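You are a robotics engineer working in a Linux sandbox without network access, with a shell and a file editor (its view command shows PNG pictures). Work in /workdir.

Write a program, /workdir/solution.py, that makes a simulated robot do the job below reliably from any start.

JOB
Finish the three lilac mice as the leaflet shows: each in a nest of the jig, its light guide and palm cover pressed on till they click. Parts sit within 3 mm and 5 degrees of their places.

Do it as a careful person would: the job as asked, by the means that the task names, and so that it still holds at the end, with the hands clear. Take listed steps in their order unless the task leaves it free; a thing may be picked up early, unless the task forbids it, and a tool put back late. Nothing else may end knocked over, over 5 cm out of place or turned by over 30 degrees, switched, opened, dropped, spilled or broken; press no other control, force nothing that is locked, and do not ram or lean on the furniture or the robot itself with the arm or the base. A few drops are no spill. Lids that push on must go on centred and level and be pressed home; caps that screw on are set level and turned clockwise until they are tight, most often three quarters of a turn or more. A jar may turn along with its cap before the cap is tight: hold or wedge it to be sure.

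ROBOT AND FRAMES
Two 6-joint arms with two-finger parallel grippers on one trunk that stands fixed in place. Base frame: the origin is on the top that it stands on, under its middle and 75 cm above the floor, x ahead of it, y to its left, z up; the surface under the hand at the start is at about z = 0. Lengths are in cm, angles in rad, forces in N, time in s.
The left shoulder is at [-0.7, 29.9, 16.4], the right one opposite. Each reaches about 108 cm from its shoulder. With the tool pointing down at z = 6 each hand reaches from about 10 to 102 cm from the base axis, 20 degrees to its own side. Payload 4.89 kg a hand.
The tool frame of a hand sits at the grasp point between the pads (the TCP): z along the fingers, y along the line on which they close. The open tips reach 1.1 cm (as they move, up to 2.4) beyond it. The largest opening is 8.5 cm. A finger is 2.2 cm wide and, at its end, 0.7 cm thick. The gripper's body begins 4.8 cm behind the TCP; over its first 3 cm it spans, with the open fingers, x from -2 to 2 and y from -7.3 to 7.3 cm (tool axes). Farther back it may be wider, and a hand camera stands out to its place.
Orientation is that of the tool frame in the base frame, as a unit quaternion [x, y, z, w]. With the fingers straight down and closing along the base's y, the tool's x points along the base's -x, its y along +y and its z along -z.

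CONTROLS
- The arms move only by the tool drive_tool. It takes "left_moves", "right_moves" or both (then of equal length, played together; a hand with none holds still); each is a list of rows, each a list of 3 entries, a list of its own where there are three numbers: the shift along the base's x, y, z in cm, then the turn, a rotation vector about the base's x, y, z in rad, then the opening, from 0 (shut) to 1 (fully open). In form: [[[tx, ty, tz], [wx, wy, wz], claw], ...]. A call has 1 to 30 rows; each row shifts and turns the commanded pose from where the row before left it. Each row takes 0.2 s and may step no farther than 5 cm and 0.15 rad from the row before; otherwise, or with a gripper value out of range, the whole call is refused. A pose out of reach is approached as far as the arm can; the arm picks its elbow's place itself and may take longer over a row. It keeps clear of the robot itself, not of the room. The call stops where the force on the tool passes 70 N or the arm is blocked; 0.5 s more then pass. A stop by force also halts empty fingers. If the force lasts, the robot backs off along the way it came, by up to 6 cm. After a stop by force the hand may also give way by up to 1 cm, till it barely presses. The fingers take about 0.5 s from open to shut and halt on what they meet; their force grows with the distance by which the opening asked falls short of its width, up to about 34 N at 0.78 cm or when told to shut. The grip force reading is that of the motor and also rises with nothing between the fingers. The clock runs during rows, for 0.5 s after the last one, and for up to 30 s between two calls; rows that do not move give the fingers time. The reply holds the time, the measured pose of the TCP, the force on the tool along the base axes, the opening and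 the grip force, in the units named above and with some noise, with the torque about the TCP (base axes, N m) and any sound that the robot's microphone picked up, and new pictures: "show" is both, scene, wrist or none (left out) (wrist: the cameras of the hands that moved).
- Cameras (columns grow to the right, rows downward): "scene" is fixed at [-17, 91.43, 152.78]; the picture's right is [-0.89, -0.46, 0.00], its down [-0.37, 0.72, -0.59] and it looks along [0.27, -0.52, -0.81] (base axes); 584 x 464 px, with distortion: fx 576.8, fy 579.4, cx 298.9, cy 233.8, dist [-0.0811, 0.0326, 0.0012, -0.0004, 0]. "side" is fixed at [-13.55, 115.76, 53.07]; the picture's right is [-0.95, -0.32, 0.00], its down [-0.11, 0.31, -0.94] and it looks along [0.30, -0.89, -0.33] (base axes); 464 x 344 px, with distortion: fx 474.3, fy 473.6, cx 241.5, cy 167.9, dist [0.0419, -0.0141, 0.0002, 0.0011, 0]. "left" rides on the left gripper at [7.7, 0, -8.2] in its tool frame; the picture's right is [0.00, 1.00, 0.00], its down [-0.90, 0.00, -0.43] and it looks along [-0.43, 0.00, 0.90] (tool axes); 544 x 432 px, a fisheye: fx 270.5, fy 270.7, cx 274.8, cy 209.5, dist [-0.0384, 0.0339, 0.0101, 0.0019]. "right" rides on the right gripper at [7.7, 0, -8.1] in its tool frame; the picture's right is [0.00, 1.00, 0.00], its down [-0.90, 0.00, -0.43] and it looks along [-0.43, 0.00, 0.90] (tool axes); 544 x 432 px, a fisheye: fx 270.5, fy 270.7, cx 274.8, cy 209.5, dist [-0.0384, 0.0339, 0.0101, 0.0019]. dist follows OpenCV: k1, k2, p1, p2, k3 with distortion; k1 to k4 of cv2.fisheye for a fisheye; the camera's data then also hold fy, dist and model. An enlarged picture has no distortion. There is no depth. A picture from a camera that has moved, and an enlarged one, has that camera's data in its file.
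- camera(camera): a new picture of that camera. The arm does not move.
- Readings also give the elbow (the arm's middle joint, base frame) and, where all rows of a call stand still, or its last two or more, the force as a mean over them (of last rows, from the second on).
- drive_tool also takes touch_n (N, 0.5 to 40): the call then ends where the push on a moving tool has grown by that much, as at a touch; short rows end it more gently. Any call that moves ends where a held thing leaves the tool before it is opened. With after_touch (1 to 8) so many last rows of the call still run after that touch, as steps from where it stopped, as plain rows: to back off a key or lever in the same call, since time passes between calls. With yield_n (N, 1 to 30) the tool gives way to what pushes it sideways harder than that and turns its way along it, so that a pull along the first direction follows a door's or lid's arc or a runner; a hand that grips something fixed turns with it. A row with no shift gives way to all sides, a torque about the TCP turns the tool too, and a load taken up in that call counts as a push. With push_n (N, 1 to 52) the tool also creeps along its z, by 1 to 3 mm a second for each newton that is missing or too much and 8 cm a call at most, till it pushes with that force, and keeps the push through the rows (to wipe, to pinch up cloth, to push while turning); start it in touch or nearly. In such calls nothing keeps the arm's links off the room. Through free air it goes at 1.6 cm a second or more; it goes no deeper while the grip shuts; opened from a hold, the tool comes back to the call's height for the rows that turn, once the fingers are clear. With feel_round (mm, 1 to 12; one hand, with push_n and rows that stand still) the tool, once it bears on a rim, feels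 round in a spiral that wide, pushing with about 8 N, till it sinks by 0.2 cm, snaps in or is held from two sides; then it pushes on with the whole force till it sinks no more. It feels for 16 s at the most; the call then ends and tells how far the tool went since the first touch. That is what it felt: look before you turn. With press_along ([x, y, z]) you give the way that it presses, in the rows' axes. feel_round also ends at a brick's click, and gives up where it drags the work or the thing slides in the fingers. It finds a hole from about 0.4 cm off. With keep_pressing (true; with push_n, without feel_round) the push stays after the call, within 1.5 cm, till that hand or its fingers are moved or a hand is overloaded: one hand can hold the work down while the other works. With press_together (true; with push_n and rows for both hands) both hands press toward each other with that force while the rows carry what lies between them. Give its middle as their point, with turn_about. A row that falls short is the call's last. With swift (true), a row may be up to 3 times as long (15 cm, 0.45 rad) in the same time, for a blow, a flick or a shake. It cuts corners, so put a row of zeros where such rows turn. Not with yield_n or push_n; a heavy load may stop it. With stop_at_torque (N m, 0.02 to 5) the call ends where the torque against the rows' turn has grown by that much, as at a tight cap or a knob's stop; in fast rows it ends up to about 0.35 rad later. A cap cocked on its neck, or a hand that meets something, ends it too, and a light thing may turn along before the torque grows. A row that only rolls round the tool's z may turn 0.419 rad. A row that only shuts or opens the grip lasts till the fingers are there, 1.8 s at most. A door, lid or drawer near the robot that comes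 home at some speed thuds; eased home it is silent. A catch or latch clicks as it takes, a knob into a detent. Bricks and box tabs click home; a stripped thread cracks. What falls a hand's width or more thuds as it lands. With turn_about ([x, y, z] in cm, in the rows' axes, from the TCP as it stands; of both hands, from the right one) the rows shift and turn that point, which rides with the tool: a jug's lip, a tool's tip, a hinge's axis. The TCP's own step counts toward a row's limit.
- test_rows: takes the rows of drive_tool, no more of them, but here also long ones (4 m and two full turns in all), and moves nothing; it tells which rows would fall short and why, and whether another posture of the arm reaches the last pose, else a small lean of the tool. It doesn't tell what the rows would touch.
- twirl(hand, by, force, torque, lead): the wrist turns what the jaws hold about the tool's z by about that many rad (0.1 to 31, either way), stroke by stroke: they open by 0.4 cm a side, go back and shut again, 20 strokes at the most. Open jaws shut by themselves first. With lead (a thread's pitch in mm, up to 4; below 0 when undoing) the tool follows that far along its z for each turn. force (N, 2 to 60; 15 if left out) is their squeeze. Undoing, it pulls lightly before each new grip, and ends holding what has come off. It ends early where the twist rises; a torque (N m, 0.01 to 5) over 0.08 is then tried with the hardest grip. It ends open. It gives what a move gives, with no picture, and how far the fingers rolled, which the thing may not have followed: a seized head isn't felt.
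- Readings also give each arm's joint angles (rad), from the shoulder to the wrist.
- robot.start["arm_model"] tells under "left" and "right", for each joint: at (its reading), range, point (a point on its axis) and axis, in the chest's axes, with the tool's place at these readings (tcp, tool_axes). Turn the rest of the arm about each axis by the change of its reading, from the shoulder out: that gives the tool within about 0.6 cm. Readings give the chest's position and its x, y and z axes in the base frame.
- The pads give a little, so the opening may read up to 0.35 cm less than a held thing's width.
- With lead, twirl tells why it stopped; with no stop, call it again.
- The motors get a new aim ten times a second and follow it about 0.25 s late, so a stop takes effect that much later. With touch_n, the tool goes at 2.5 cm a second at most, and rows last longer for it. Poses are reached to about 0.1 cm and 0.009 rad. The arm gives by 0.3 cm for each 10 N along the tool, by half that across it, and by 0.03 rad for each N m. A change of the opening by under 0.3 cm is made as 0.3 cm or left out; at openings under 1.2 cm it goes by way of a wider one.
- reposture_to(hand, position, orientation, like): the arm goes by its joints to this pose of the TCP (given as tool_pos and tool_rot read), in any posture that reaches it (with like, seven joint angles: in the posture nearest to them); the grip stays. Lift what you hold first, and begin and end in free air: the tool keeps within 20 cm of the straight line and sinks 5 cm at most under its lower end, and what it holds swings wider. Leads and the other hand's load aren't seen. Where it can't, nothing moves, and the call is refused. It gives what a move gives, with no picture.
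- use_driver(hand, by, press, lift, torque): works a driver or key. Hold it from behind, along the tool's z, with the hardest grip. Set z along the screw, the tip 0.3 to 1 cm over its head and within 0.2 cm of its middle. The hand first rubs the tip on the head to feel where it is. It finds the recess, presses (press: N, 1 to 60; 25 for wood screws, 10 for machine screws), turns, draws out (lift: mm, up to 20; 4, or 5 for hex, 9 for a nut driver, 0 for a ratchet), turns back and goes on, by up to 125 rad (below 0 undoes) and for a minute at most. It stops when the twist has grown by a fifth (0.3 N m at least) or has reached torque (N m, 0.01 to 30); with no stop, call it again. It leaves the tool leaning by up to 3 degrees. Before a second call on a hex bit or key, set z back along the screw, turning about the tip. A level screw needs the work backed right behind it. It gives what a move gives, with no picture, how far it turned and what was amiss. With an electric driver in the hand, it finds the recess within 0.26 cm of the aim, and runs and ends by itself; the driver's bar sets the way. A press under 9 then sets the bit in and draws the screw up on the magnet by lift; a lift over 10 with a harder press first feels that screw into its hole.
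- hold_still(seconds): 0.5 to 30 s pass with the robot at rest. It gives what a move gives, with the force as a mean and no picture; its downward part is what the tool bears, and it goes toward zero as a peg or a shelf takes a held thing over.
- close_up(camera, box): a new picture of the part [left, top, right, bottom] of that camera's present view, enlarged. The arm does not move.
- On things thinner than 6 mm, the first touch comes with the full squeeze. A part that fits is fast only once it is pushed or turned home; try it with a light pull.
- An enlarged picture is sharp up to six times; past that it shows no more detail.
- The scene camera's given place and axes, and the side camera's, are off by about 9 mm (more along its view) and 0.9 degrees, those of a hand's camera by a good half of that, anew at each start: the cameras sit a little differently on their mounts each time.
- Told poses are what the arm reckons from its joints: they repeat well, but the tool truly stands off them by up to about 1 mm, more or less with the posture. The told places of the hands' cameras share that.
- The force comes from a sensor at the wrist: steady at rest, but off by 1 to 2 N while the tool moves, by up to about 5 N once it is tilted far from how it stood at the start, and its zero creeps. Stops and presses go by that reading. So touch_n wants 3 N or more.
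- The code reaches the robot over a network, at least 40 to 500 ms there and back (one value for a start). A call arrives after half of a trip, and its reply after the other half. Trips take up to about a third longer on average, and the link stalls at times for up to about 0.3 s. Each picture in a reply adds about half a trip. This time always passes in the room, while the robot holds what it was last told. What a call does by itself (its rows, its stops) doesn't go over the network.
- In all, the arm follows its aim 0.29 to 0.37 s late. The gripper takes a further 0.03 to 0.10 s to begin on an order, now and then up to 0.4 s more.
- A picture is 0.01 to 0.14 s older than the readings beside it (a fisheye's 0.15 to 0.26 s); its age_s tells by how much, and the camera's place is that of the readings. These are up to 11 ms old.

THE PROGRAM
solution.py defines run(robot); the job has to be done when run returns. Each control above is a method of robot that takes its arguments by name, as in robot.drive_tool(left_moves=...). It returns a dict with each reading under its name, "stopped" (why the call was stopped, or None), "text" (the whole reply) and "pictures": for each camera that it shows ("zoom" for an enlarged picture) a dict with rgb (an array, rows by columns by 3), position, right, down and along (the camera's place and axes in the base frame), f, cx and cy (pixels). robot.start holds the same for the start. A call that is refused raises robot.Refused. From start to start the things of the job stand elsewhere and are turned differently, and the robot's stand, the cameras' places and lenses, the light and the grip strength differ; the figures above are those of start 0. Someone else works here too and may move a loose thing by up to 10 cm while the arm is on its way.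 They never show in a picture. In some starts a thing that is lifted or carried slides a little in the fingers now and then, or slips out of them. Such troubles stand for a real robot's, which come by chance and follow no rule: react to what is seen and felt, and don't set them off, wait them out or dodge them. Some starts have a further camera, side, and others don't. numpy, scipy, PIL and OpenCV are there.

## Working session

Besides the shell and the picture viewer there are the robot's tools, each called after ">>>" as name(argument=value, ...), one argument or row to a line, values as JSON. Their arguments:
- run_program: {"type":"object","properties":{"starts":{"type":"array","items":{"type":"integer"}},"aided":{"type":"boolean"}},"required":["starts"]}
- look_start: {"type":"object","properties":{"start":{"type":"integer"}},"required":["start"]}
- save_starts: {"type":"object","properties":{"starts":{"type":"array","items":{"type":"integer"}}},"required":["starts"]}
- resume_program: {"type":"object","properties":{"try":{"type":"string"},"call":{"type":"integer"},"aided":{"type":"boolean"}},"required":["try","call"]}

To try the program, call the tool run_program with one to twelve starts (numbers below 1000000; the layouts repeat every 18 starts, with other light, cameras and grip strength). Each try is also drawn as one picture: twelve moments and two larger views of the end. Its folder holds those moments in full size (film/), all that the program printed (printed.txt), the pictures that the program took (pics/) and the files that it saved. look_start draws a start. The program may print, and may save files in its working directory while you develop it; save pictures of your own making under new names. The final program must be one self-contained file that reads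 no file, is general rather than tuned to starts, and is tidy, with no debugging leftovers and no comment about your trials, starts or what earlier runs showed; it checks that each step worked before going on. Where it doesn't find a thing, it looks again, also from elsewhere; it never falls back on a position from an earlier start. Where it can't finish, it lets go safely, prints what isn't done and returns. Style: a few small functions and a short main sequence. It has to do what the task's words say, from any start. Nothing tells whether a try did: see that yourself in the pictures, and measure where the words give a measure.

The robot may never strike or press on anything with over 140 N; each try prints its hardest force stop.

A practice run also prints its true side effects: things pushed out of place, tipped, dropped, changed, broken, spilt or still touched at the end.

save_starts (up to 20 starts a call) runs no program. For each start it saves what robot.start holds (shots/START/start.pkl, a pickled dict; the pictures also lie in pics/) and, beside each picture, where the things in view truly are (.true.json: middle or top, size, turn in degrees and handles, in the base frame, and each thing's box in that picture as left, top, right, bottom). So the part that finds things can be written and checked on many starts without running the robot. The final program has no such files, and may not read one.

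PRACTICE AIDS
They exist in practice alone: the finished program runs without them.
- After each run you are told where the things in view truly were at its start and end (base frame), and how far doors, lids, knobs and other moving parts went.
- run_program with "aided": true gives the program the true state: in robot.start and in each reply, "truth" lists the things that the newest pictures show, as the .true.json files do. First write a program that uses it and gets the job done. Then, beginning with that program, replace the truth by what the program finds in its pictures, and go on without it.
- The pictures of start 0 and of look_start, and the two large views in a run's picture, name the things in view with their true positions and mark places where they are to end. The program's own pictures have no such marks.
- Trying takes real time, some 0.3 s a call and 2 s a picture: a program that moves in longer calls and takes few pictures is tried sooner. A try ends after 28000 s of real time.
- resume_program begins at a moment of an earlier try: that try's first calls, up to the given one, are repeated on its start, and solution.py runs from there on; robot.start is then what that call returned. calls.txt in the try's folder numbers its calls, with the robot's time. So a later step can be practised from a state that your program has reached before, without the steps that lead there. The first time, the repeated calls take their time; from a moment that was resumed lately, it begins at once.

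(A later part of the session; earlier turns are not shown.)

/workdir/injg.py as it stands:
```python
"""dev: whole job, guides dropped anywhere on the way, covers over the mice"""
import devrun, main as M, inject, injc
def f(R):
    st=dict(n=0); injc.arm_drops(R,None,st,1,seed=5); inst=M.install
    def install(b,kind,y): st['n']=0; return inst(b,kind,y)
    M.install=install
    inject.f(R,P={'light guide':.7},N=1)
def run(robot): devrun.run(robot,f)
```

>>> run_program(
  starts=[369,370,371,372,373,374,375,383],
)

```text
start 369: the program ran to its end; ended at 1625 s after 919 calls; force stops 0; side effects: none; picture: runs/067_start369/film.png
truly, at the start (base frame, cm): bare lilac mouse middle [44.7, 41.4, 1.9], turned 89.0 degrees; bare lilac mouse middle [21.9, 13.6, 1.9], turned 42.0 degrees; bare lilac mouse middle [37.2, 25.2, 1.9], turned 151.0 degrees; pink light guide middle [28.8, -33.8, 1.6], turned -90.0 degrees; lilac palm cover middle [29.0, -43.0, 1.6], turned -89.0 degrees; pink light guide middle [37.0, -33.8, 1.6], turned -90.0 degrees; lilac palm cover middle [36.8, -42.8, 1.6], turned -99.0 degrees; pink light guide middle [45.2, -33.8, 1.6], turned -90.0 degrees; lilac palm cover middle [44.5, -44.2, 1.6], turned -87.0 degrees; leaflet middle [60.7, 1.7, 13.3], turned -85.0 degrees; right mouse button middle [40.0, 26.6, 2.7], turned to -0.0 degrees (shut 0.0, open 1.0); yellow speed button middle [37.6, 26.0, 3.4], slid to -0.0 (shut 0.0, open 0.1); scroll wheel middle [38.8, 28.2, 2.4], turned to -0.0 degrees (shut 0.0, open 360.0); left mouse button middle [36.8, 28.4, 2.7], turned to -0.0 degrees (shut 0.0, open 1.0); left mouse button middle [25.1, 12.8, 2.7], turned to -0.0 degrees (shut 0.0, open 1.0); scroll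 wheel middle [24.2, 11.0, 2.4], turned to -0.0 degrees (shut 0.0, open 360.0)
truly, at the end (base frame, cm): bare lilac mouse middle [37.8, -10.0, 2.9], turned -90.0 degrees; bare lilac mouse middle [37.7, 0.0, 2.9], turned -90.0 degrees; bare lilac mouse middle [37.7, -20.0, 2.9], turned -90.0 degrees; pink light guide middle [38.8, -10.0, 3.8], turned -91.0 degrees; lilac palm cover middle [41.6, 0.0, 3.4], turned -90.0 degrees; pink light guide middle [38.7, -20.0, 3.8], turned -90.0 degrees; lilac palm cover middle [41.6, -10.0, 3.4], turned -89.0 degrees; pink light guide middle [38.8, 0.0, 3.8], turned -90.0 degrees; lilac palm cover middle [41.5, -19.9, 3.4], turned -90.0 degrees; yellow speed button middle [36.8, 0.0, 4.4], slid to -0.0 (shut 0.0, open 0.1); right mouse button middle [35.1, 1.8, 3.7], turned to -0.0 degrees (shut 0.0, open 1.0); left mouse button middle [35.1, -1.8, 3.7], turned to -0.0 degrees (shut 0.0, open 1.0); leaflet middle [60.7, 1.7, 13.3], turned -85.0 degrees; yellow thumb button middle [36.5, -3.1, 3.2], slid to -0.0 (shut 0.0, open 0.1); yellow speed button middle [36.8, -10.0, 4.4], slid to -0.0 (shut 0.0, open 0.1); scroll wheel middle [34.3, 0.0, 3.4], turned to 0.3 degrees (shut 0.0, open 360.0)
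truly, parts that move: right mouse button turns from 0 (shut) to 1 (open) degrees: -0 at the start, -0 to -0 on the way, -0 at the end; yellow speed button slides from 0 (shut) to 1 (open) mm: -0 at the start, -0 to -0 on the way, -0 at the end; scroll wheel turns from 0 (shut) to 360 (open) degrees: -0 at the start, -0 to -0 on the way, -0 at the end; left mouse button turns from 0 (shut) to 1 (open) degrees: -0 at the start, -0 to -0 on the way, -0 at the end; left mouse button turns from 0 (shut) to 1 (open) degrees: -0 at the start, -0 to -0 on the way, -0 at the end; scroll wheel turns from 0 (shut) to 360 (open) degrees: -0 at the start, -0 to -0 on the way, -0 at the end; left mouse button turns from 0 (shut) to 1 (open) degrees: -0 at the start, -0 to -0 on the way, -0 at the end; scroll wheel turns from 0 (shut) to 360 (open) degrees: -0 at the start, -0 to -0 on the way, -0 at the end
274 guide did not click.
322 no guide was found.
350 no guide was found.
458 right : out of reach.
calls 919 pics 184 t 1625.4 real 1291

start 370: the program ran to its end; ended at 2446 s after 1447 calls; force stops 0; side effects: none; picture: runs/067_start370/film.png
truly, at the start (base frame, cm): bare lilac mouse middle [42.6, 18.4, 1.9], turned 89.0 degrees; bare lilac mouse middle [14.1, 10.5, 1.9], turned -99.0 degrees; bare lilac mouse middle [21.8, 36.2, 1.9], turned 137.0 degrees; pink light guide middle [28.8, -33.8, 1.6], turned -90.0 degrees; lilac palm cover middle [27.5, -42.8, 1.6], turned -94.0 degrees; pink light guide middle [37.0, -33.8, 1.6], turned -90.0 degrees; lilac palm cover middle [37.8, -43.5, 1.6], turned -89.0 degrees; pink light guide middle [45.2, -33.8, 1.6], turned -90.0 degrees; lilac palm cover middle [45.7, -42.6, 1.6], turned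 -86.0 degrees; leaflet middle [63.3, -7.0, 13.3], turned -92.0 degrees; right mouse button middle [45.2, 16.5, 2.7], turned to -0.0 degrees (shut 0.0, open 1.0); yellow speed button middle [43.6, 18.3, 3.4], slid to -0.0 (shut 0.0, open 0.1); scroll wheel middle [46.1, 18.3, 2.4], turned to -0.0 degrees (shut 0.0, open 360.0); left mouse button middle [45.3, 20.1, 2.7], turned to -0.0 degrees (shut 0.0, open 1.0); brass weight middle [43.0, -80.0, 0.8], turned -90.0 degrees; yellow scroll wheel middle [36.0, -79.5, 1.8], turned -90.0 degrees
truly, at the end (base frame, cm): bare lilac mouse middle [37.6, -20.2, 2.9], turned -90.0 degrees; bare lilac mouse middle [37.7, 0.0, 2.9], turned -90.0 degrees; bare lilac mouse middle [37.7, -10.0, 2.9], turned -90.0 degrees; pink light guide middle [38.8, 0.0, 3.8], turned 90.0 degrees; lilac palm cover middle [41.6, 0.0, 3.4], turned -89.0 degrees; pink light guide middle [38.8, -10.0, 3.8], turned -90.0 degrees; lilac palm cover middle [41.6, -10.0, 3.4], turned -90.0 degrees; pink light guide middle [38.6, -20.2, 3.8], turned -90.0 degrees; lilac palm cover middle [38.8, -17.5, 4.0], turned -55.0 degrees; yellow speed button middle [36.7, 0.0, 4.4], slid to -0.0 (shut 0.0, open 0.1); right mouse button middle [35.1, 1.8, 3.7], turned to -0.0 degrees (shut 0.0, open 1.0); left mouse button middle [35.0, -1.8, 3.7], turned to -0.0 degrees (shut 0.0, open 1.0); yellow thumb button middle [36.4, -3.1, 3.2], slid to -0.0 (shut 0.0, open 0.1); yellow speed button middle [36.7, -10.0, 4.4], slid to -0.0 (shut 0.0, open 0.1); scroll wheel middle [34.3, 0.0, 3.4], turned to -0.0 degrees (shut 0.0, open 360.0); right mouse button middle [35.0, -8.2, 3.7], turned to -0.0 degrees (shut 0.0, open 1.0)
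truly, parts that move: right mouse button turns from 0 (shut) to 1 (open) degrees: -0 at the start, -0 to -0 on the way, -0 at the end; yellow speed button slides from 0 (shut) to 1 (open) mm: -0 at the start, -0 to -0 on the way, -0 at the end; scroll wheel turns from 0 (shut) to 360 (open) degrees: -0 at the start, -0.9 to -0 on the way, -0 at the end; left mouse button turns from 0 (shut) to 1 (open) degrees: -0 at the start, -0 to -0 on the way, -0 at the end; yellow thumb button slides from 0 (shut) to 1 (open) mm: -0 at the start, -0 to -0 on the way, -0 at the end; left mouse button turns from 0 (shut) to 1 (open) degrees: -0 at the start, -0 to -0 on the way, -0 at the end; scroll wheel turns from 0 (shut) to 360 (open) degrees: -0 at the start, -0 to -0 on the way, -0 at the end; left mouse button turns from 0 (shut) to 1 (open) degrees: -0 at the start, -0 to -0 on the way, -0 at the end
70 left : stopped in row 18 (left hand): held thing lef
90 left : stopped in row 7 (left hand): held thing left
365 guide has slipped out.
574 palm cover lies askew.
608 palm cover lies askew.
643 palm cover lies askew.
679 palm cover lies askew.
714 palm cover lies askew.
746 palm cover lies askew.
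761 palm cover is not there.
797 palm cover lies askew.
832 palm cover lies askew.
866 palm cover lies askew.
900 palm cover lies askew.
935 palm cover lies askew.
970 palm cover lies askew.
1003 palm cover lies askew.
1038 palm cover lies askew.
1042 FAILED palm cover -10
1192 no palm cover was found.
1256 no palm cover was found.
calls 1447 pics 280 t 2445.8 real 1956

start 371: the program ran to its end; ended at 1931 s after 1002 calls; force stops 0; side effects: none; picture: runs/067_start371/film.png
truly, at the start (base frame, cm): bare lilac mouse middle [41.6, 11.8, 1.9], turned -82.0 degrees; bare lilac mouse middle [33.0, 24.4, 1.9], turned 88.0 degrees; bare lilac mouse middle [53.5, 32.6, 1.9], turned -153.0 degrees; pink light guide middle [28.8, -33.8, 1.6], turned -90.0 degrees; lilac palm cover middle [29.2, -43.6, 1.6], turned -94.0 degrees; pink light guide middle [37.0, -33.8, 1.6], turned -90.0 degrees; lilac palm cover middle [37.4, -43.7, 1.6], turned -83.0 degrees; pink light guide middle [45.2, -33.8, 1.6], turned -90.0 degrees; lilac palm cover middle [45.5, -43.4, 1.6], turned -86.0 degrees; leaflet middle [62.8, -10.9, 13.3], turned -84.0 degrees; yellow thumb button middle [40.8, 8.6, 2.2], slid to -0.0 (shut 0.0, open 0.1); yellow speed button middle [40.7, 11.7, 3.4], slid to -0.0 (shut 0.0, open 0.1); left mouse button middle [39.3, 9.6, 2.7], turned to -0.0 degrees (shut 0.0, open 1.0); scroll wheel middle [38.2, 11.3, 2.4], turned to -0.0 degrees (shut 0.0, open 360.0); right mouse button middle [38.8, 13.2, 2.7], turned to -0.0 degrees (shut 0.0, open 1.0); right mouse button middle [35.6, 22.4, 2.7], turned to -0.0 degrees (shut 0.0, open 1.0)
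truly, at the end (base frame, cm): bare lilac mouse middle [37.6, -20.2, 2.9], turned -90.0 degrees; bare lilac mouse middle [37.7, -9.8, 2.9], turned -89.0 degrees; bare lilac mouse middle [37.6, 0.0, 2.9], turned -90.0 degrees; pink light guide middle [38.7, 0.0, 3.8], turned -90.0 degrees; lilac palm cover middle [41.5, -9.8, 3.4], turned -89.0 degrees; pink light guide middle [38.7, -9.8, 3.8], turned -89.0 degrees; lilac palm cover middle [41.5, 0.0, 3.4], turned -90.0 degrees; pink light guide middle [38.7, -20.2, 3.8], turned -89.0 degrees; lilac palm cover middle [41.5, -20.2, 3.4], turned -89.0 degrees; yellow speed button middle [36.6, 0.0, 4.4], slid to -0.0 (shut 0.0, open 0.1); right mouse button middle [34.9, 1.8, 3.7], turned to -0.0 degrees (shut 0.0, open 1.0); left mouse button middle [35.0, -1.8, 3.7], turned to -0.0 degrees (shut 0.0, open 1.0); yellow speed button middle [36.7, -9.8, 4.4], slid to -0.0 (shut 0.0, open 0.1); yellow thumb button middle [36.4, -3.1, 3.2], slid to -0.0 (shut 0.0, open 0.1); scroll wheel middle [34.1, 0.0, 3.4], turned to -0.0 degrees (shut 0.0, open 360.0); right mouse button middle [35.0, -8.0, 3.7], turned to -0.0 degrees (shut 0.0, open 1.0)
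truly, parts that move: yellow thumb button slides from 0 (shut) to 1 (open) mm: -0 at the start, -0 to -0 on the way, -0 at the end; yellow speed button slides from 0 (shut) to 1 (open) mm: -0 at the start, -0 to -0 on the way, -0 at the end; left mouse button turns from 0 (shut) to 1 (open) degrees: -0 at the start, -0 to -0 on the way, -0 at the end; scroll wheel turns from 0 (shut) to 360 (open) degrees: -0 at the start, -0 to -0 on the way, -0 at the end; right mouse button turns from 0 (shut) to 1 (open) degrees: -0 at the start, -0 to -0 on the way, -0 at the end; right mouse button turns from 0 (shut) to 1 (open) degrees: -0 at the start, -0 to -0 on the way, -0 at the end; left mouse button turns from 0 (shut) to 1 (open) degrees: -0 at the start, -0 to -0 on the way, -0 at the end; right mouse button turns from 0 (shut) to 1 (open) degrees: -0 at the start, -0 to -0 on the way, -0 at the end
159 left : stopped in row 15 (left hand): held thing lef
413 guide has slipped out.
674 left : out of reach.
691 left : out of reach.
705 left : out of reach.
862 palm cover did not click.
calls 1002 pics 178 t 1930.9 real 1497

start 372: the program ran to its end; ended at 1966 s after 1077 calls; force stops 0; side effects: none; picture: runs/067_start372/film.png
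truly, at the start (base frame, cm): bare lilac mouse middle [45.4, 12.5, 1.9], turned -81.0 degrees; bare lilac mouse middle [34.4, 25.1, 1.9], turned -80.0 degrees; bare lilac mouse middle [41.5, 38.9, 1.9], turned -72.0 degrees; pink light guide middle [28.8, -33.8, 1.6], turned -90.0 degrees; lilac palm cover middle [28.2, -42.4, 1.6], turned -92.0 degrees; pink light guide middle [37.0, -33.8, 1.6], turned -90.0 degrees; lilac palm cover middle [35.5, -44.1, 1.6], turned -84.0 degrees; pink light guide middle [45.2, -33.8, 1.6], turned -90.0 degrees; lilac palm cover middle [44.3, -43.0, 1.6], turned -60.0 degrees; leaflet middle [64.5, -17.3, 13.3], turned -87.0 degrees; yellow speed button middle [44.4, 12.4, 3.4], slid to -0.0 (shut 0.0, open 0.1); yellow thumb button middle [44.6, 9.3, 2.2], slid to -0.0 (shut 0.0, open 0.1); left mouse button middle [43.1, 10.3, 2.7], turned to -0.0 degrees (shut 0.0, open 1.0); scroll wheel middle [42.0, 12.0, 2.4], turned to -0.0 degrees (shut 0.0, open 360.0); right mouse button middle [42.5, 13.9, 2.7], turned to -0.0 degrees (shut 0.0, open 1.0); yellow thumb button middle [33.7, 21.9, 2.2], slid to -0.0 (shut 0.0, open 0.1)
truly, at the end (base frame, cm): bare lilac mouse middle [37.6, -20.0, 2.9], turned -90.0 degrees; bare lilac mouse middle [37.6, -10.0, 2.9], turned -90.0 degrees; bare lilac mouse middle [37.7, 0.0, 2.9], turned -90.0 degrees; pink light guide middle [38.8, 0.0, 3.8], turned -91.0 degrees; lilac palm cover middle [41.6, -0.1, 3.4], turned -90.0 degrees; pink light guide middle [38.6, -10.0, 3.8], turned -90.0 degrees; lilac palm cover middle [41.4, -10.0, 3.4], turned -90.0 degrees; pink light guide middle [38.7, -20.0, 3.8], turned -90.0 degrees; lilac palm cover middle [29.9, -29.5, 1.7], turned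 -64.0 degrees; yellow speed button middle [36.8, 0.0, 4.4], slid to -0.0 (shut 0.0, open 0.1); right mouse button middle [35.1, 1.8, 3.7], turned to -0.0 degrees (shut 0.0, open 1.0); left mouse button middle [35.1, -1.8, 3.7], turned to -0.0 degrees (shut 0.0, open 1.0); yellow thumb button middle [36.5, -3.1, 3.2], slid to -0.0 (shut 0.0, open 0.1); yellow speed button middle [36.6, -10.0, 4.4], slid to -0.0 (shut 0.0, open 0.1); scroll wheel middle [34.3, 0.0, 3.4], turned to -0.0 degrees (shut 0.0, open 360.0); right mouse button middle [34.9, -8.2, 3.7], turned to -0.0 degrees (shut 0.0, open 1.0)
truly, parts that move: yellow speed button slides from 0 (shut) to 1 (open) mm: -0 at the start, -0 to -0 on the way, -0 at the end; yellow thumb button slides from 0 (shut) to 1 (open) mm: -0 at the start, -0 to -0 on the way, -0 at the end; left mouse button turns from 0 (shut) to 1 (open) degrees: -0 at the start, -0 to -0 on the way, -0 at the end; scroll wheel turns from 0 (shut) to 360 (open) degrees: -0 at the start, -0 to -0 on the way, -0 at the end; right mouse button turns from 0 (shut) to 1 (open) degrees: -0 at the start, -0 to -0 on the way, -0 at the end; right mouse button turns from 0 (shut) to 1 (open) degrees: -0 at the start, -0 to -0 on the way, -0 at the end; right mouse button turns from 0 (shut) to 1 (open) degrees: -0 at the start, -0 to -0 on the way, -0 at the end; left mouse button turns from 0 (shut) to 1 (open) degrees: -0 at the start, -0 to -0 on the way, -0 at the end
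124 left : stopped in row 5 (left hand): held thing left
398 no guide was found.
435 fallen guide is not there.
566 palm cover is not between fingers.
583 palm cover is not between fingers.
600 palm cover is not between fingers.
617 palm cover is not between fingers.
634 palm cover is not between fingers.
651 palm cover is not between fingers.
668 palm cover is not between fingers.
685 palm cover is not between fingers.
702 palm cover is not between fingers.
719 palm cover is not between fingers.
736 palm cover is not between fingers.
753 palm cover is not between fingers.
770 palm cover is not between fingers.
787 palm cover is not between fingers.
804 palm cover is not between fingers.
808 FAILED palm cover -10
843 palm cover is not there.
calls 1077 pics 248 t 1966.3 real 1488

start 373: the program ran to its end; ended at 2558 s after 1295 calls; force stops 2, the hardest at 70 N; side effects: none; picture: runs/067_start373/film.png
truly, at the start (base frame, cm): bare lilac mouse middle [5.2, 18.4, 1.9], turned 88.0 degrees; bare lilac mouse middle [21.7, 42.6, 1.9], turned -100.0 degrees; bare lilac mouse middle [29.9, 54.7, 1.9], turned -75.0 degrees; pink light guide middle [18.8, -18.8, 1.6], turned -90.0 degrees; lilac palm cover middle [18.7, -29.3, 1.6], turned -95.0 degrees; pink light guide middle [27.0, -18.8, 1.6], turned -90.0 degrees; lilac palm cover middle [26.1, -29.3, 1.6], turned -87.0 degrees; pink light guide middle [35.2, -18.8, 1.6], turned -90.0 degrees; lilac palm cover middle [35.7, -29.2, 1.6], turned -85.0 degrees; leaflet middle [56.2, 5.3, 13.3], turned -87.0 degrees
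truly, at the end (base frame, cm): bare lilac mouse middle [27.7, 15.0, 2.9], turned -90.0 degrees; bare lilac mouse middle [27.7, -5.1, 2.9], turned -92.0 degrees; bare lilac mouse middle [27.6, 5.1, 2.9], turned -91.0 degrees; pink light guide middle [11.0, 14.0, 1.2], turned 90.0 degrees; lilac palm cover middle [31.6, 15.1, 3.4], turned -89.0 degrees; pink light guide middle [28.6, 5.1, 3.8], turned 89.0 degrees; lilac palm cover middle [31.4, 5.0, 3.4], turned -91.0 degrees; pink light guide middle [28.8, -5.1, 3.8], turned 88.0 degrees; lilac palm cover middle [31.6, -5.2, 3.4], turned -91.0 degrees; yellow speed button middle [26.8, 15.0, 4.4], slid to -0.0 (shut 0.0, open 0.1); right mouse button middle [25.1, 16.8, 3.7], turned to -0.0 degrees (shut 0.0, open 1.0); left mouse button middle [25.1, 13.2, 3.7], turned to -0.0 degrees (shut 0.0, open 1.0); yellow thumb button middle [26.5, 11.9, 3.2], slid to -0.0 (shut 0.0, open 0.1); yellow speed button middle [26.6, 5.1, 4.4], slid to -0.0 (shut 0.0, open 0.1); scroll wheel middle [24.3, 15.0, 3.4], turned to 0.1 degrees (shut 0.0, open 360.0); right mouse button middle [25.0, 7.0, 3.7], turned to -0.0 degrees (shut 0.0, open 1.0)
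truly, parts that move: yellow speed button slides from 0 (shut) to 1 (open) mm: -0 at the start, -0 to -0 on the way, -0 at the end; yellow thumb button slides from 0 (shut) to 1 (open) mm: -0 at the start, -0 to -0 on the way, -0 at the end; left mouse button turns from 0 (shut) to 1 (open) degrees: -0 at the start, -0 to -0 on the way, -0 at the end; right mouse button turns from 0 (shut) to 1 (open) degrees: -0 at the start, -0 to -0 on the way, -0 at the end; right mouse button turns from 0 (shut) to 1 (open) degrees: -0 at the start, -0 to -0 on the way, -0 at the end; left mouse button turns from 0 (shut) to 1 (open) degrees: -0 at the start, -0 to -0 on the way, -0 at the end; right mouse button turns from 0 (shut) to 1 (open) degrees: -0 at the start, -0 to -0 on the way, -0 at the end; left mouse button turns from 0 (shut) to 1 (open) degrees: -0 at the start, -0 to -0 on the way, -0 at the end
154 right : stopped in row 6 (right hand): held thing le
211 guide has slipped out.
398 guide has slipped out.
1013 FAILED guide 10
1069 palm cover lies askew.
calls 1295 pics 243 t 2558.0 real 2084

start 374: the program ran to its end; ended at 2373 s after 1320 calls; force stops 0; side effects: none; picture: runs/067_start374/film.png
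truly, at the start (base frame, cm): bare lilac mouse middle [41.3, 20.6, 1.9], turned 35.0 degrees; bare lilac mouse middle [10.9, 0.2, 1.9], turned -166.0 degrees; bare lilac mouse middle [22.6, 37.0, 1.9], turned -34.0 degrees; pink light guide middle [23.8, -28.8, 1.6], turned -90.0 degrees; lilac palm cover middle [22.7, -38.6, 1.6], turned -93.0 degrees; pink light guide middle [32.0, -28.8, 1.6], turned -90.0 degrees; lilac palm cover middle [31.9, -39.3, 1.6], turned -87.0 degrees; pink light guide middle [40.2, -28.8, 1.6], turned -90.0 degrees; lilac palm cover middle [40.3, -38.9, 1.6], turned -88.0 degrees; leaflet middle [60.9, 0.9, 13.3], turned -95.0 degrees; left mouse button middle [44.3, 19.4, 2.7], turned to -0.0 degrees (shut 0.0, open 1.0); scroll wheel middle [43.2, 17.7, 2.4], turned to -0.0 degrees (shut 0.0, open 360.0); yellow thumb button middle [44.5, 21.3, 2.2], slid to -0.0 (shut 0.0, open 0.1); yellow speed button middle [41.8, 19.8, 3.4], slid to -0.0 (shut 0.0, open 0.1); right mouse button middle [41.3, 17.4, 2.7], turned to -0.0 degrees (shut 0.0, open 1.0); brass weight middle [38.0, -75.0, 0.8], turned -90.0 degrees
truly, at the end (base frame, cm): bare lilac mouse middle [32.8, -15.2, 2.9], turned -90.0 degrees; bare lilac mouse middle [32.6, 5.0, 2.9], turned -90.0 degrees; bare lilac mouse middle [32.7, -5.0, 2.9], turned -90.0 degrees; pink light guide middle [33.7, 5.0, 3.8], turned -90.0 degrees; lilac palm cover middle [36.6, -15.2, 3.4], turned -92.0 degrees; pink light guide middle [33.8, -5.0, 3.8], turned 90.0 degrees; lilac palm cover middle [36.6, -5.1, 3.4], turned -89.0 degrees; pink light guide middle [33.8, -15.2, 3.8], turned -90.0 degrees; lilac palm cover middle [36.5, 5.0, 3.4], turned -90.0 degrees; yellow speed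 button middle [31.7, 5.0, 4.4], slid to -0.0 (shut 0.0, open 0.1); left mouse button middle [30.0, 3.2, 3.7], turned to -0.0 degrees (shut 0.0, open 1.0); right mouse button middle [30.0, 6.8, 3.7], turned to -0.0 degrees (shut 0.0, open 1.0); yellow thumb button middle [31.4, 1.9, 3.2], slid to -0.0 (shut 0.0, open 0.1); yellow speed button middle [31.7, -5.0, 4.4], slid to -0.0 (shut 0.0, open 0.1); scroll wheel middle [29.2, 5.0, 3.4], turned to -0.0 degrees (shut 0.0, open 360.0); right mouse button middle [30.0, -3.2, 3.7], turned to -0.0 degrees (shut 0.0, open 1.0)
truly, parts that move: left mouse button turns from 0 (shut) to 1 (open) degrees: -0 at the start, -0 to -0 on the way, -0 at the end; scroll wheel turns from 0 (shut) to 360 (open) degrees: -0 at the start, -0 to 0.8 on the way, -0 at the end; yellow thumb button slides from 0 (shut) to 1 (open) mm: -0 at the start, -0 to -0 on the way, -0 at the end; yellow speed button slides from 0 (shut) to 1 (open) mm: -0 at the start, -0 to -0 on the way, -0 at the end; right mouse button turns from 0 (shut) to 1 (open) degrees: -0 at the start, -0 to -0 on the way, -0 at the end; left mouse button turns from 0 (shut) to 1 (open) degrees: -0 at the start, -0 to -0 on the way, -0 at the end; left mouse button turns from 0 (shut) to 1 (open) degrees: -0 at the start, -0 to -0 on the way, -0 at the end; right mouse button turns from 0 (shut) to 1 (open) degrees: -0 at the start, -0 to -0 on the way, -0 at the end
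105 right : stopped in row 5 (right hand): held thing le
201 mouse is not there.
299 right : stopped in row 5 (right hand): held thing le
350 right : stopped in row 6 (right hand): held thing le
632 guide is not there.
1056 no palm cover was found.
1119 no palm cover was found.
calls 1320 pics 222 t 2373.2 real 1791

start 375: the program ran to its end; ended at 1769 s after 901 calls; force stops 0; side effects: none; picture: runs/067_start375/film.png
truly, at the start (base frame, cm): bare lilac mouse middle [34.0, 19.2, 1.9], turned -112.0 degrees; bare lilac mouse middle [13.7, 26.8, 1.9], turned 94.0 degrees; bare lilac mouse middle [40.3, 39.0, 1.9], turned -158.0 degrees; pink light guide middle [18.8, -28.8, 1.6], turned -90.0 degrees; lilac palm cover middle [19.2, -39.2, 1.6], turned -94.0 degrees; pink light guide middle [27.0, -28.8, 1.6], turned -90.0 degrees; lilac palm cover middle [27.4, -38.8, 1.6], turned -96.0 degrees; pink light guide middle [35.2, -28.8, 1.6], turned -90.0 degrees; lilac palm cover middle [35.1, -39.3, 1.6], turned -84.0 degrees; leaflet middle [54.0, -2.2, 13.3], turned -92.0 degrees; brass weight middle [33.0, -75.0, 0.8], turned -90.0 degrees; yellow scroll wheel middle [26.0, -74.5, 1.8], turned -90.0 degrees; green circuit board middle [26.6, -84.2, 2.1], turned -90.0 degrees; blue click switch middle [19.5, -73.5, 1.6], turned -90.0 degrees; leaflet middle [50.9, -98.0, 13.3], turned -90.0 degrees; grey bottom shell middle [26.0, -98.0, 1.8], turned -90.0 degrees
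truly, at the end (base frame, cm): bare lilac mouse middle [27.8, -15.0, 2.9], turned -90.0 degrees; bare lilac mouse middle [27.7, 5.0, 2.9], turned -89.0 degrees; bare lilac mouse middle [27.7, -5.0, 2.9], turned -90.0 degrees; pink light guide middle [28.7, 5.0, 3.8], turned -89.0 degrees; lilac palm cover middle [31.5, 5.0, 3.4], turned -89.0 degrees; pink light guide middle [28.8, -5.0, 3.8], turned -89.0 degrees; lilac palm cover middle [31.6, -5.0, 3.4], turned -89.0 degrees; pink light guide middle [28.8, -15.0, 3.8], turned -90.0 degrees; lilac palm cover middle [31.6, -15.0, 3.4], turned -89.0 degrees; yellow speed button middle [26.7, 5.0, 4.4], slid to -0.0 (shut 0.0, open 0.1); right mouse button middle [25.0, 6.8, 3.7], turned to -0.0 degrees (shut 0.0, open 1.0); left mouse button middle [25.0, 3.1, 3.7], turned to -0.0 degrees (shut 0.0, open 1.0); yellow thumb button middle [26.5, 1.9, 3.2], slid to -0.0 (shut 0.0, open 0.1); scroll wheel middle [24.2, 4.9, 3.4], turned to -0.0 degrees (shut 0.0, open 360.0); yellow speed button middle [26.8, -5.0, 4.4], slid to -0.0 (shut 0.0, open 0.1); right mouse button middle [25.1, -3.2, 3.7], turned to -0.0 degrees (shut 0.0, open 1.0)
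truly, parts that move: yellow speed button slides from 0 (shut) to 1 (open) mm: -0 at the start, -0 to -0 on the way, -0 at the end; yellow thumb button slides from 0 (shut) to 1 (open) mm: -0 at the start, -0 to -0 on the way, -0 at the end; right mouse button turns from 0 (shut) to 1 (open) degrees: -0 at the start, -0 to -0 on the way, -0 at the end; scroll wheel turns from 0 (shut) to 360 (open) degrees: -0 at the start, -0 to 0.3 on the way, -0 at the end; left mouse button turns from 0 (shut) to 1 (open) degrees: -0 at the start, -0 to -0 on the way, -0 at the end; right mouse button turns from 0 (shut) to 1 (open) degrees: -0 at the start, -0 to -0 on the way, -0 at the end; right mouse button turns from 0 (shut) to 1 (open) degrees: -0 at the start, -0 to -0 on the way, -0 at the end; scroll wheel turns from 0 (shut) to 360 (open) degrees: -0 at the start, -0 to -0 on the way, -0 at the end
69 left : stopped in row 6 (left hand): held thing left
91 left : stopped in row 8 (left hand): held thing left
112 left : stopped in row 5 (left hand): held thing left
294 guide has slipped out.
338 guide has slipped out.
calls 901 pics 154 t 1769.0 real 1322

start 383: the program ran to its end; ended at 1386 s after 772 calls; force stops 0; side effects: none; picture: runs/067_start383/film.png
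truly, at the start (base frame, cm): bare lilac mouse middle [23.6, 20.2, 1.9], turned 101.0 degrees; bare lilac mouse middle [48.1, 22.2, 1.9], turned -77.0 degrees; bare lilac mouse middle [29.8, 38.5, 1.9], turned -84.0 degrees; pink light guide middle [23.8, -23.8, 1.6], turned -90.0 degrees; lilac palm cover middle [22.5, -34.0, 1.6], turned -95.0 degrees; pink light guide middle [32.0, -23.8, 1.6], turned -90.0 degrees; lilac palm cover middle [32.5, -33.3, 1.6], turned -87.0 degrees; pink light guide middle [40.2, -23.8, 1.6], turned -90.0 degrees; lilac palm cover middle [40.7, -34.1, 1.6], turned -83.0 degrees; leaflet middle [59.1, -6.7, 13.3], turned -95.0 degrees; yellow thumb button middle [47.5, 18.9, 2.2], slid to -0.0 (shut 0.0, open 0.1); yellow speed button middle [47.1, 22.0, 3.4], slid to -0.0 (shut 0.0, open 0.1); left mouse button middle [45.9, 19.8, 2.7], turned to -0.0 degrees (shut 0.0, open 1.0); scroll wheel middle [44.7, 21.4, 2.4], turned to -0.0 degrees (shut 0.0, open 360.0); right mouse button middle [45.1, 23.4, 2.7], turned to -0.0 degrees (shut 0.0, open 1.0); right mouse button middle [26.5, 18.9, 2.7], turned to -0.0 degrees (shut 0.0, open 1.0)
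truly, at the end (base frame, cm): bare lilac mouse middle [32.7, 10.0, 2.9], turned -90.0 degrees; bare lilac mouse middle [32.6, 0.2, 2.9], turned -90.0 degrees; bare lilac mouse middle [32.7, -10.0, 2.9], turned -90.0 degrees; pink light guide middle [33.8, 10.0, 3.8], turned -90.0 degrees; lilac palm cover middle [36.6, 10.0, 3.4], turned -90.0 degrees; pink light guide middle [33.6, 0.2, 3.8], turned -90.0 degrees; lilac palm cover middle [36.4, 0.2, 3.4], turned -90.0 degrees; pink light guide middle [33.8, -10.0, 3.8], turned -90.0 degrees; lilac palm cover middle [36.6, -10.0, 3.4], turned -90.0 degrees; yellow speed button middle [31.8, 10.0, 4.4], slid to -0.0 (shut 0.0, open 0.1); right mouse button middle [30.1, 11.8, 3.7], turned to -0.0 degrees (shut 0.0, open 1.0); left mouse button middle [30.1, 8.2, 3.7], turned to -0.0 degrees (shut 0.0, open 1.0); yellow speed button middle [31.6, 0.2, 4.4], slid to -0.0 (shut 0.0, open 0.1); yellow thumb button middle [31.5, 6.9, 3.2], slid to -0.0 (shut 0.0, open 0.1); scroll wheel middle [29.3, 10.0, 3.4], turned to 0.0 degrees (shut 0.0, open 360.0); right mouse button middle [29.9, 2.1, 3.7], turned to -0.0 degrees (shut 0.0, open 1.0)
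truly, parts that move: yellow thumb button slides from 0 (shut) to 1 (open) mm: -0 at the start, -0 to -0 on the way, -0 at the end; yellow speed button slides from 0 (shut) to 1 (open) mm: -0 at the start, -0 to -0 on the way, -0 at the end; left mouse button turns from 0 (shut) to 1 (open) degrees: -0 at the start, -0 to -0 on the way, -0 at the end; scroll wheel turns from 0 (shut) to 360 (open) degrees: -0 at the start, -0 to -0 on the way, 0 at the end; right mouse button turns from 0 (shut) to 1 (open) degrees: -0 at the start, -0 to -0 on the way, -0 at the end; right mouse button turns from 0 (shut) to 1 (open) degrees: -0 at the start, -0 to -0 on the way, -0 at the end; right mouse button turns from 0 (shut) to 1 (open) degrees: -0 at the start, -0 to -0 on the way, -0 at the end; right mouse button turns from 0 (shut) to 1 (open) degrees: -0 at the start, -0 to -0 on the way, -0 at the end
159 guide has slipped out.
496 no palm cover was found.
calls 772 pics 149 t 1385.6 real 1140
```

```bash
cd /workdir && ls && ls keep runs | tail -80 && wc -l core.py arm.py steps.py main.py && cat solution.py
```

```text
__pycache__
arm.py
cal0.py
calt.py
cfit.py
core.py
core_v1.py
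dev.py
devrun.py
exp1.py
exp2.py
exp3.py
exp4.py
exp5.py
gfit.py
hold.py
injc.py
inject.py
injg.py
injm.py
keep
laid.py
lays.py
lg.sh
main.py
mfit.py
mice.pkl
mont.py
off.py
ortho.py
pics
plain.py
pm.py
pts.sh
reach.py
res.py
res2.py
runs
sh2.py
shots
show.py
solution.py
spy.py
start0
steps.py
steps_v1.py
t.py
t10.py
t11.py
t12.py
t13.py
t14.py
t15.py
t16.py
t17.py
t18.py
t19.py
t2.py
t20.py
t21.py
t3.py
t4.py
t5.py
t6.py
t7.py
t8.py
t9.py
tray.pkl
v
vis.py
041_start317
041_start318
041_start319
041_start320
041_start321
042_start306
043_start304
044_start316
045_start313
046_start0
047_start316
048_start313
049_start306
050_start313
051_start204
052_start322
052_start323
052_start324
052_start325
052_start326
052_start327
052_start328
052_start329
052_start330
052_start331
052_start332
052_start333
053_start204
054_start204
055_start334
055_start335
055_start336
055_start337
055_start338
055_start339
055_start340
055_start341
055_start342
055_start343
055_start344
055_start345
056_start342
057_start342
058_start342
059_start313
060_start346
060_start347
060_start348
060_start349
060_start350
060_start351
060_start352
060_start353
060_start354
060_start355
060_start356
060_start357
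061_start347
062_start347
063_start358
063_start359
063_start360
063_start361
063_start362
063_start363
063_start364
063_start365
063_start367
063_start368
064_start360
065_start368
066_start365
067_start369
067_start370
067_start371
067_start372
067_start373
067_start374
067_start375
067_start383
  388 core.py
  152 arm.py
  553 steps.py
 1093 main.py
 2186 total
import sys; sys.path.insert(0,'/workdir')
from injg import run
```

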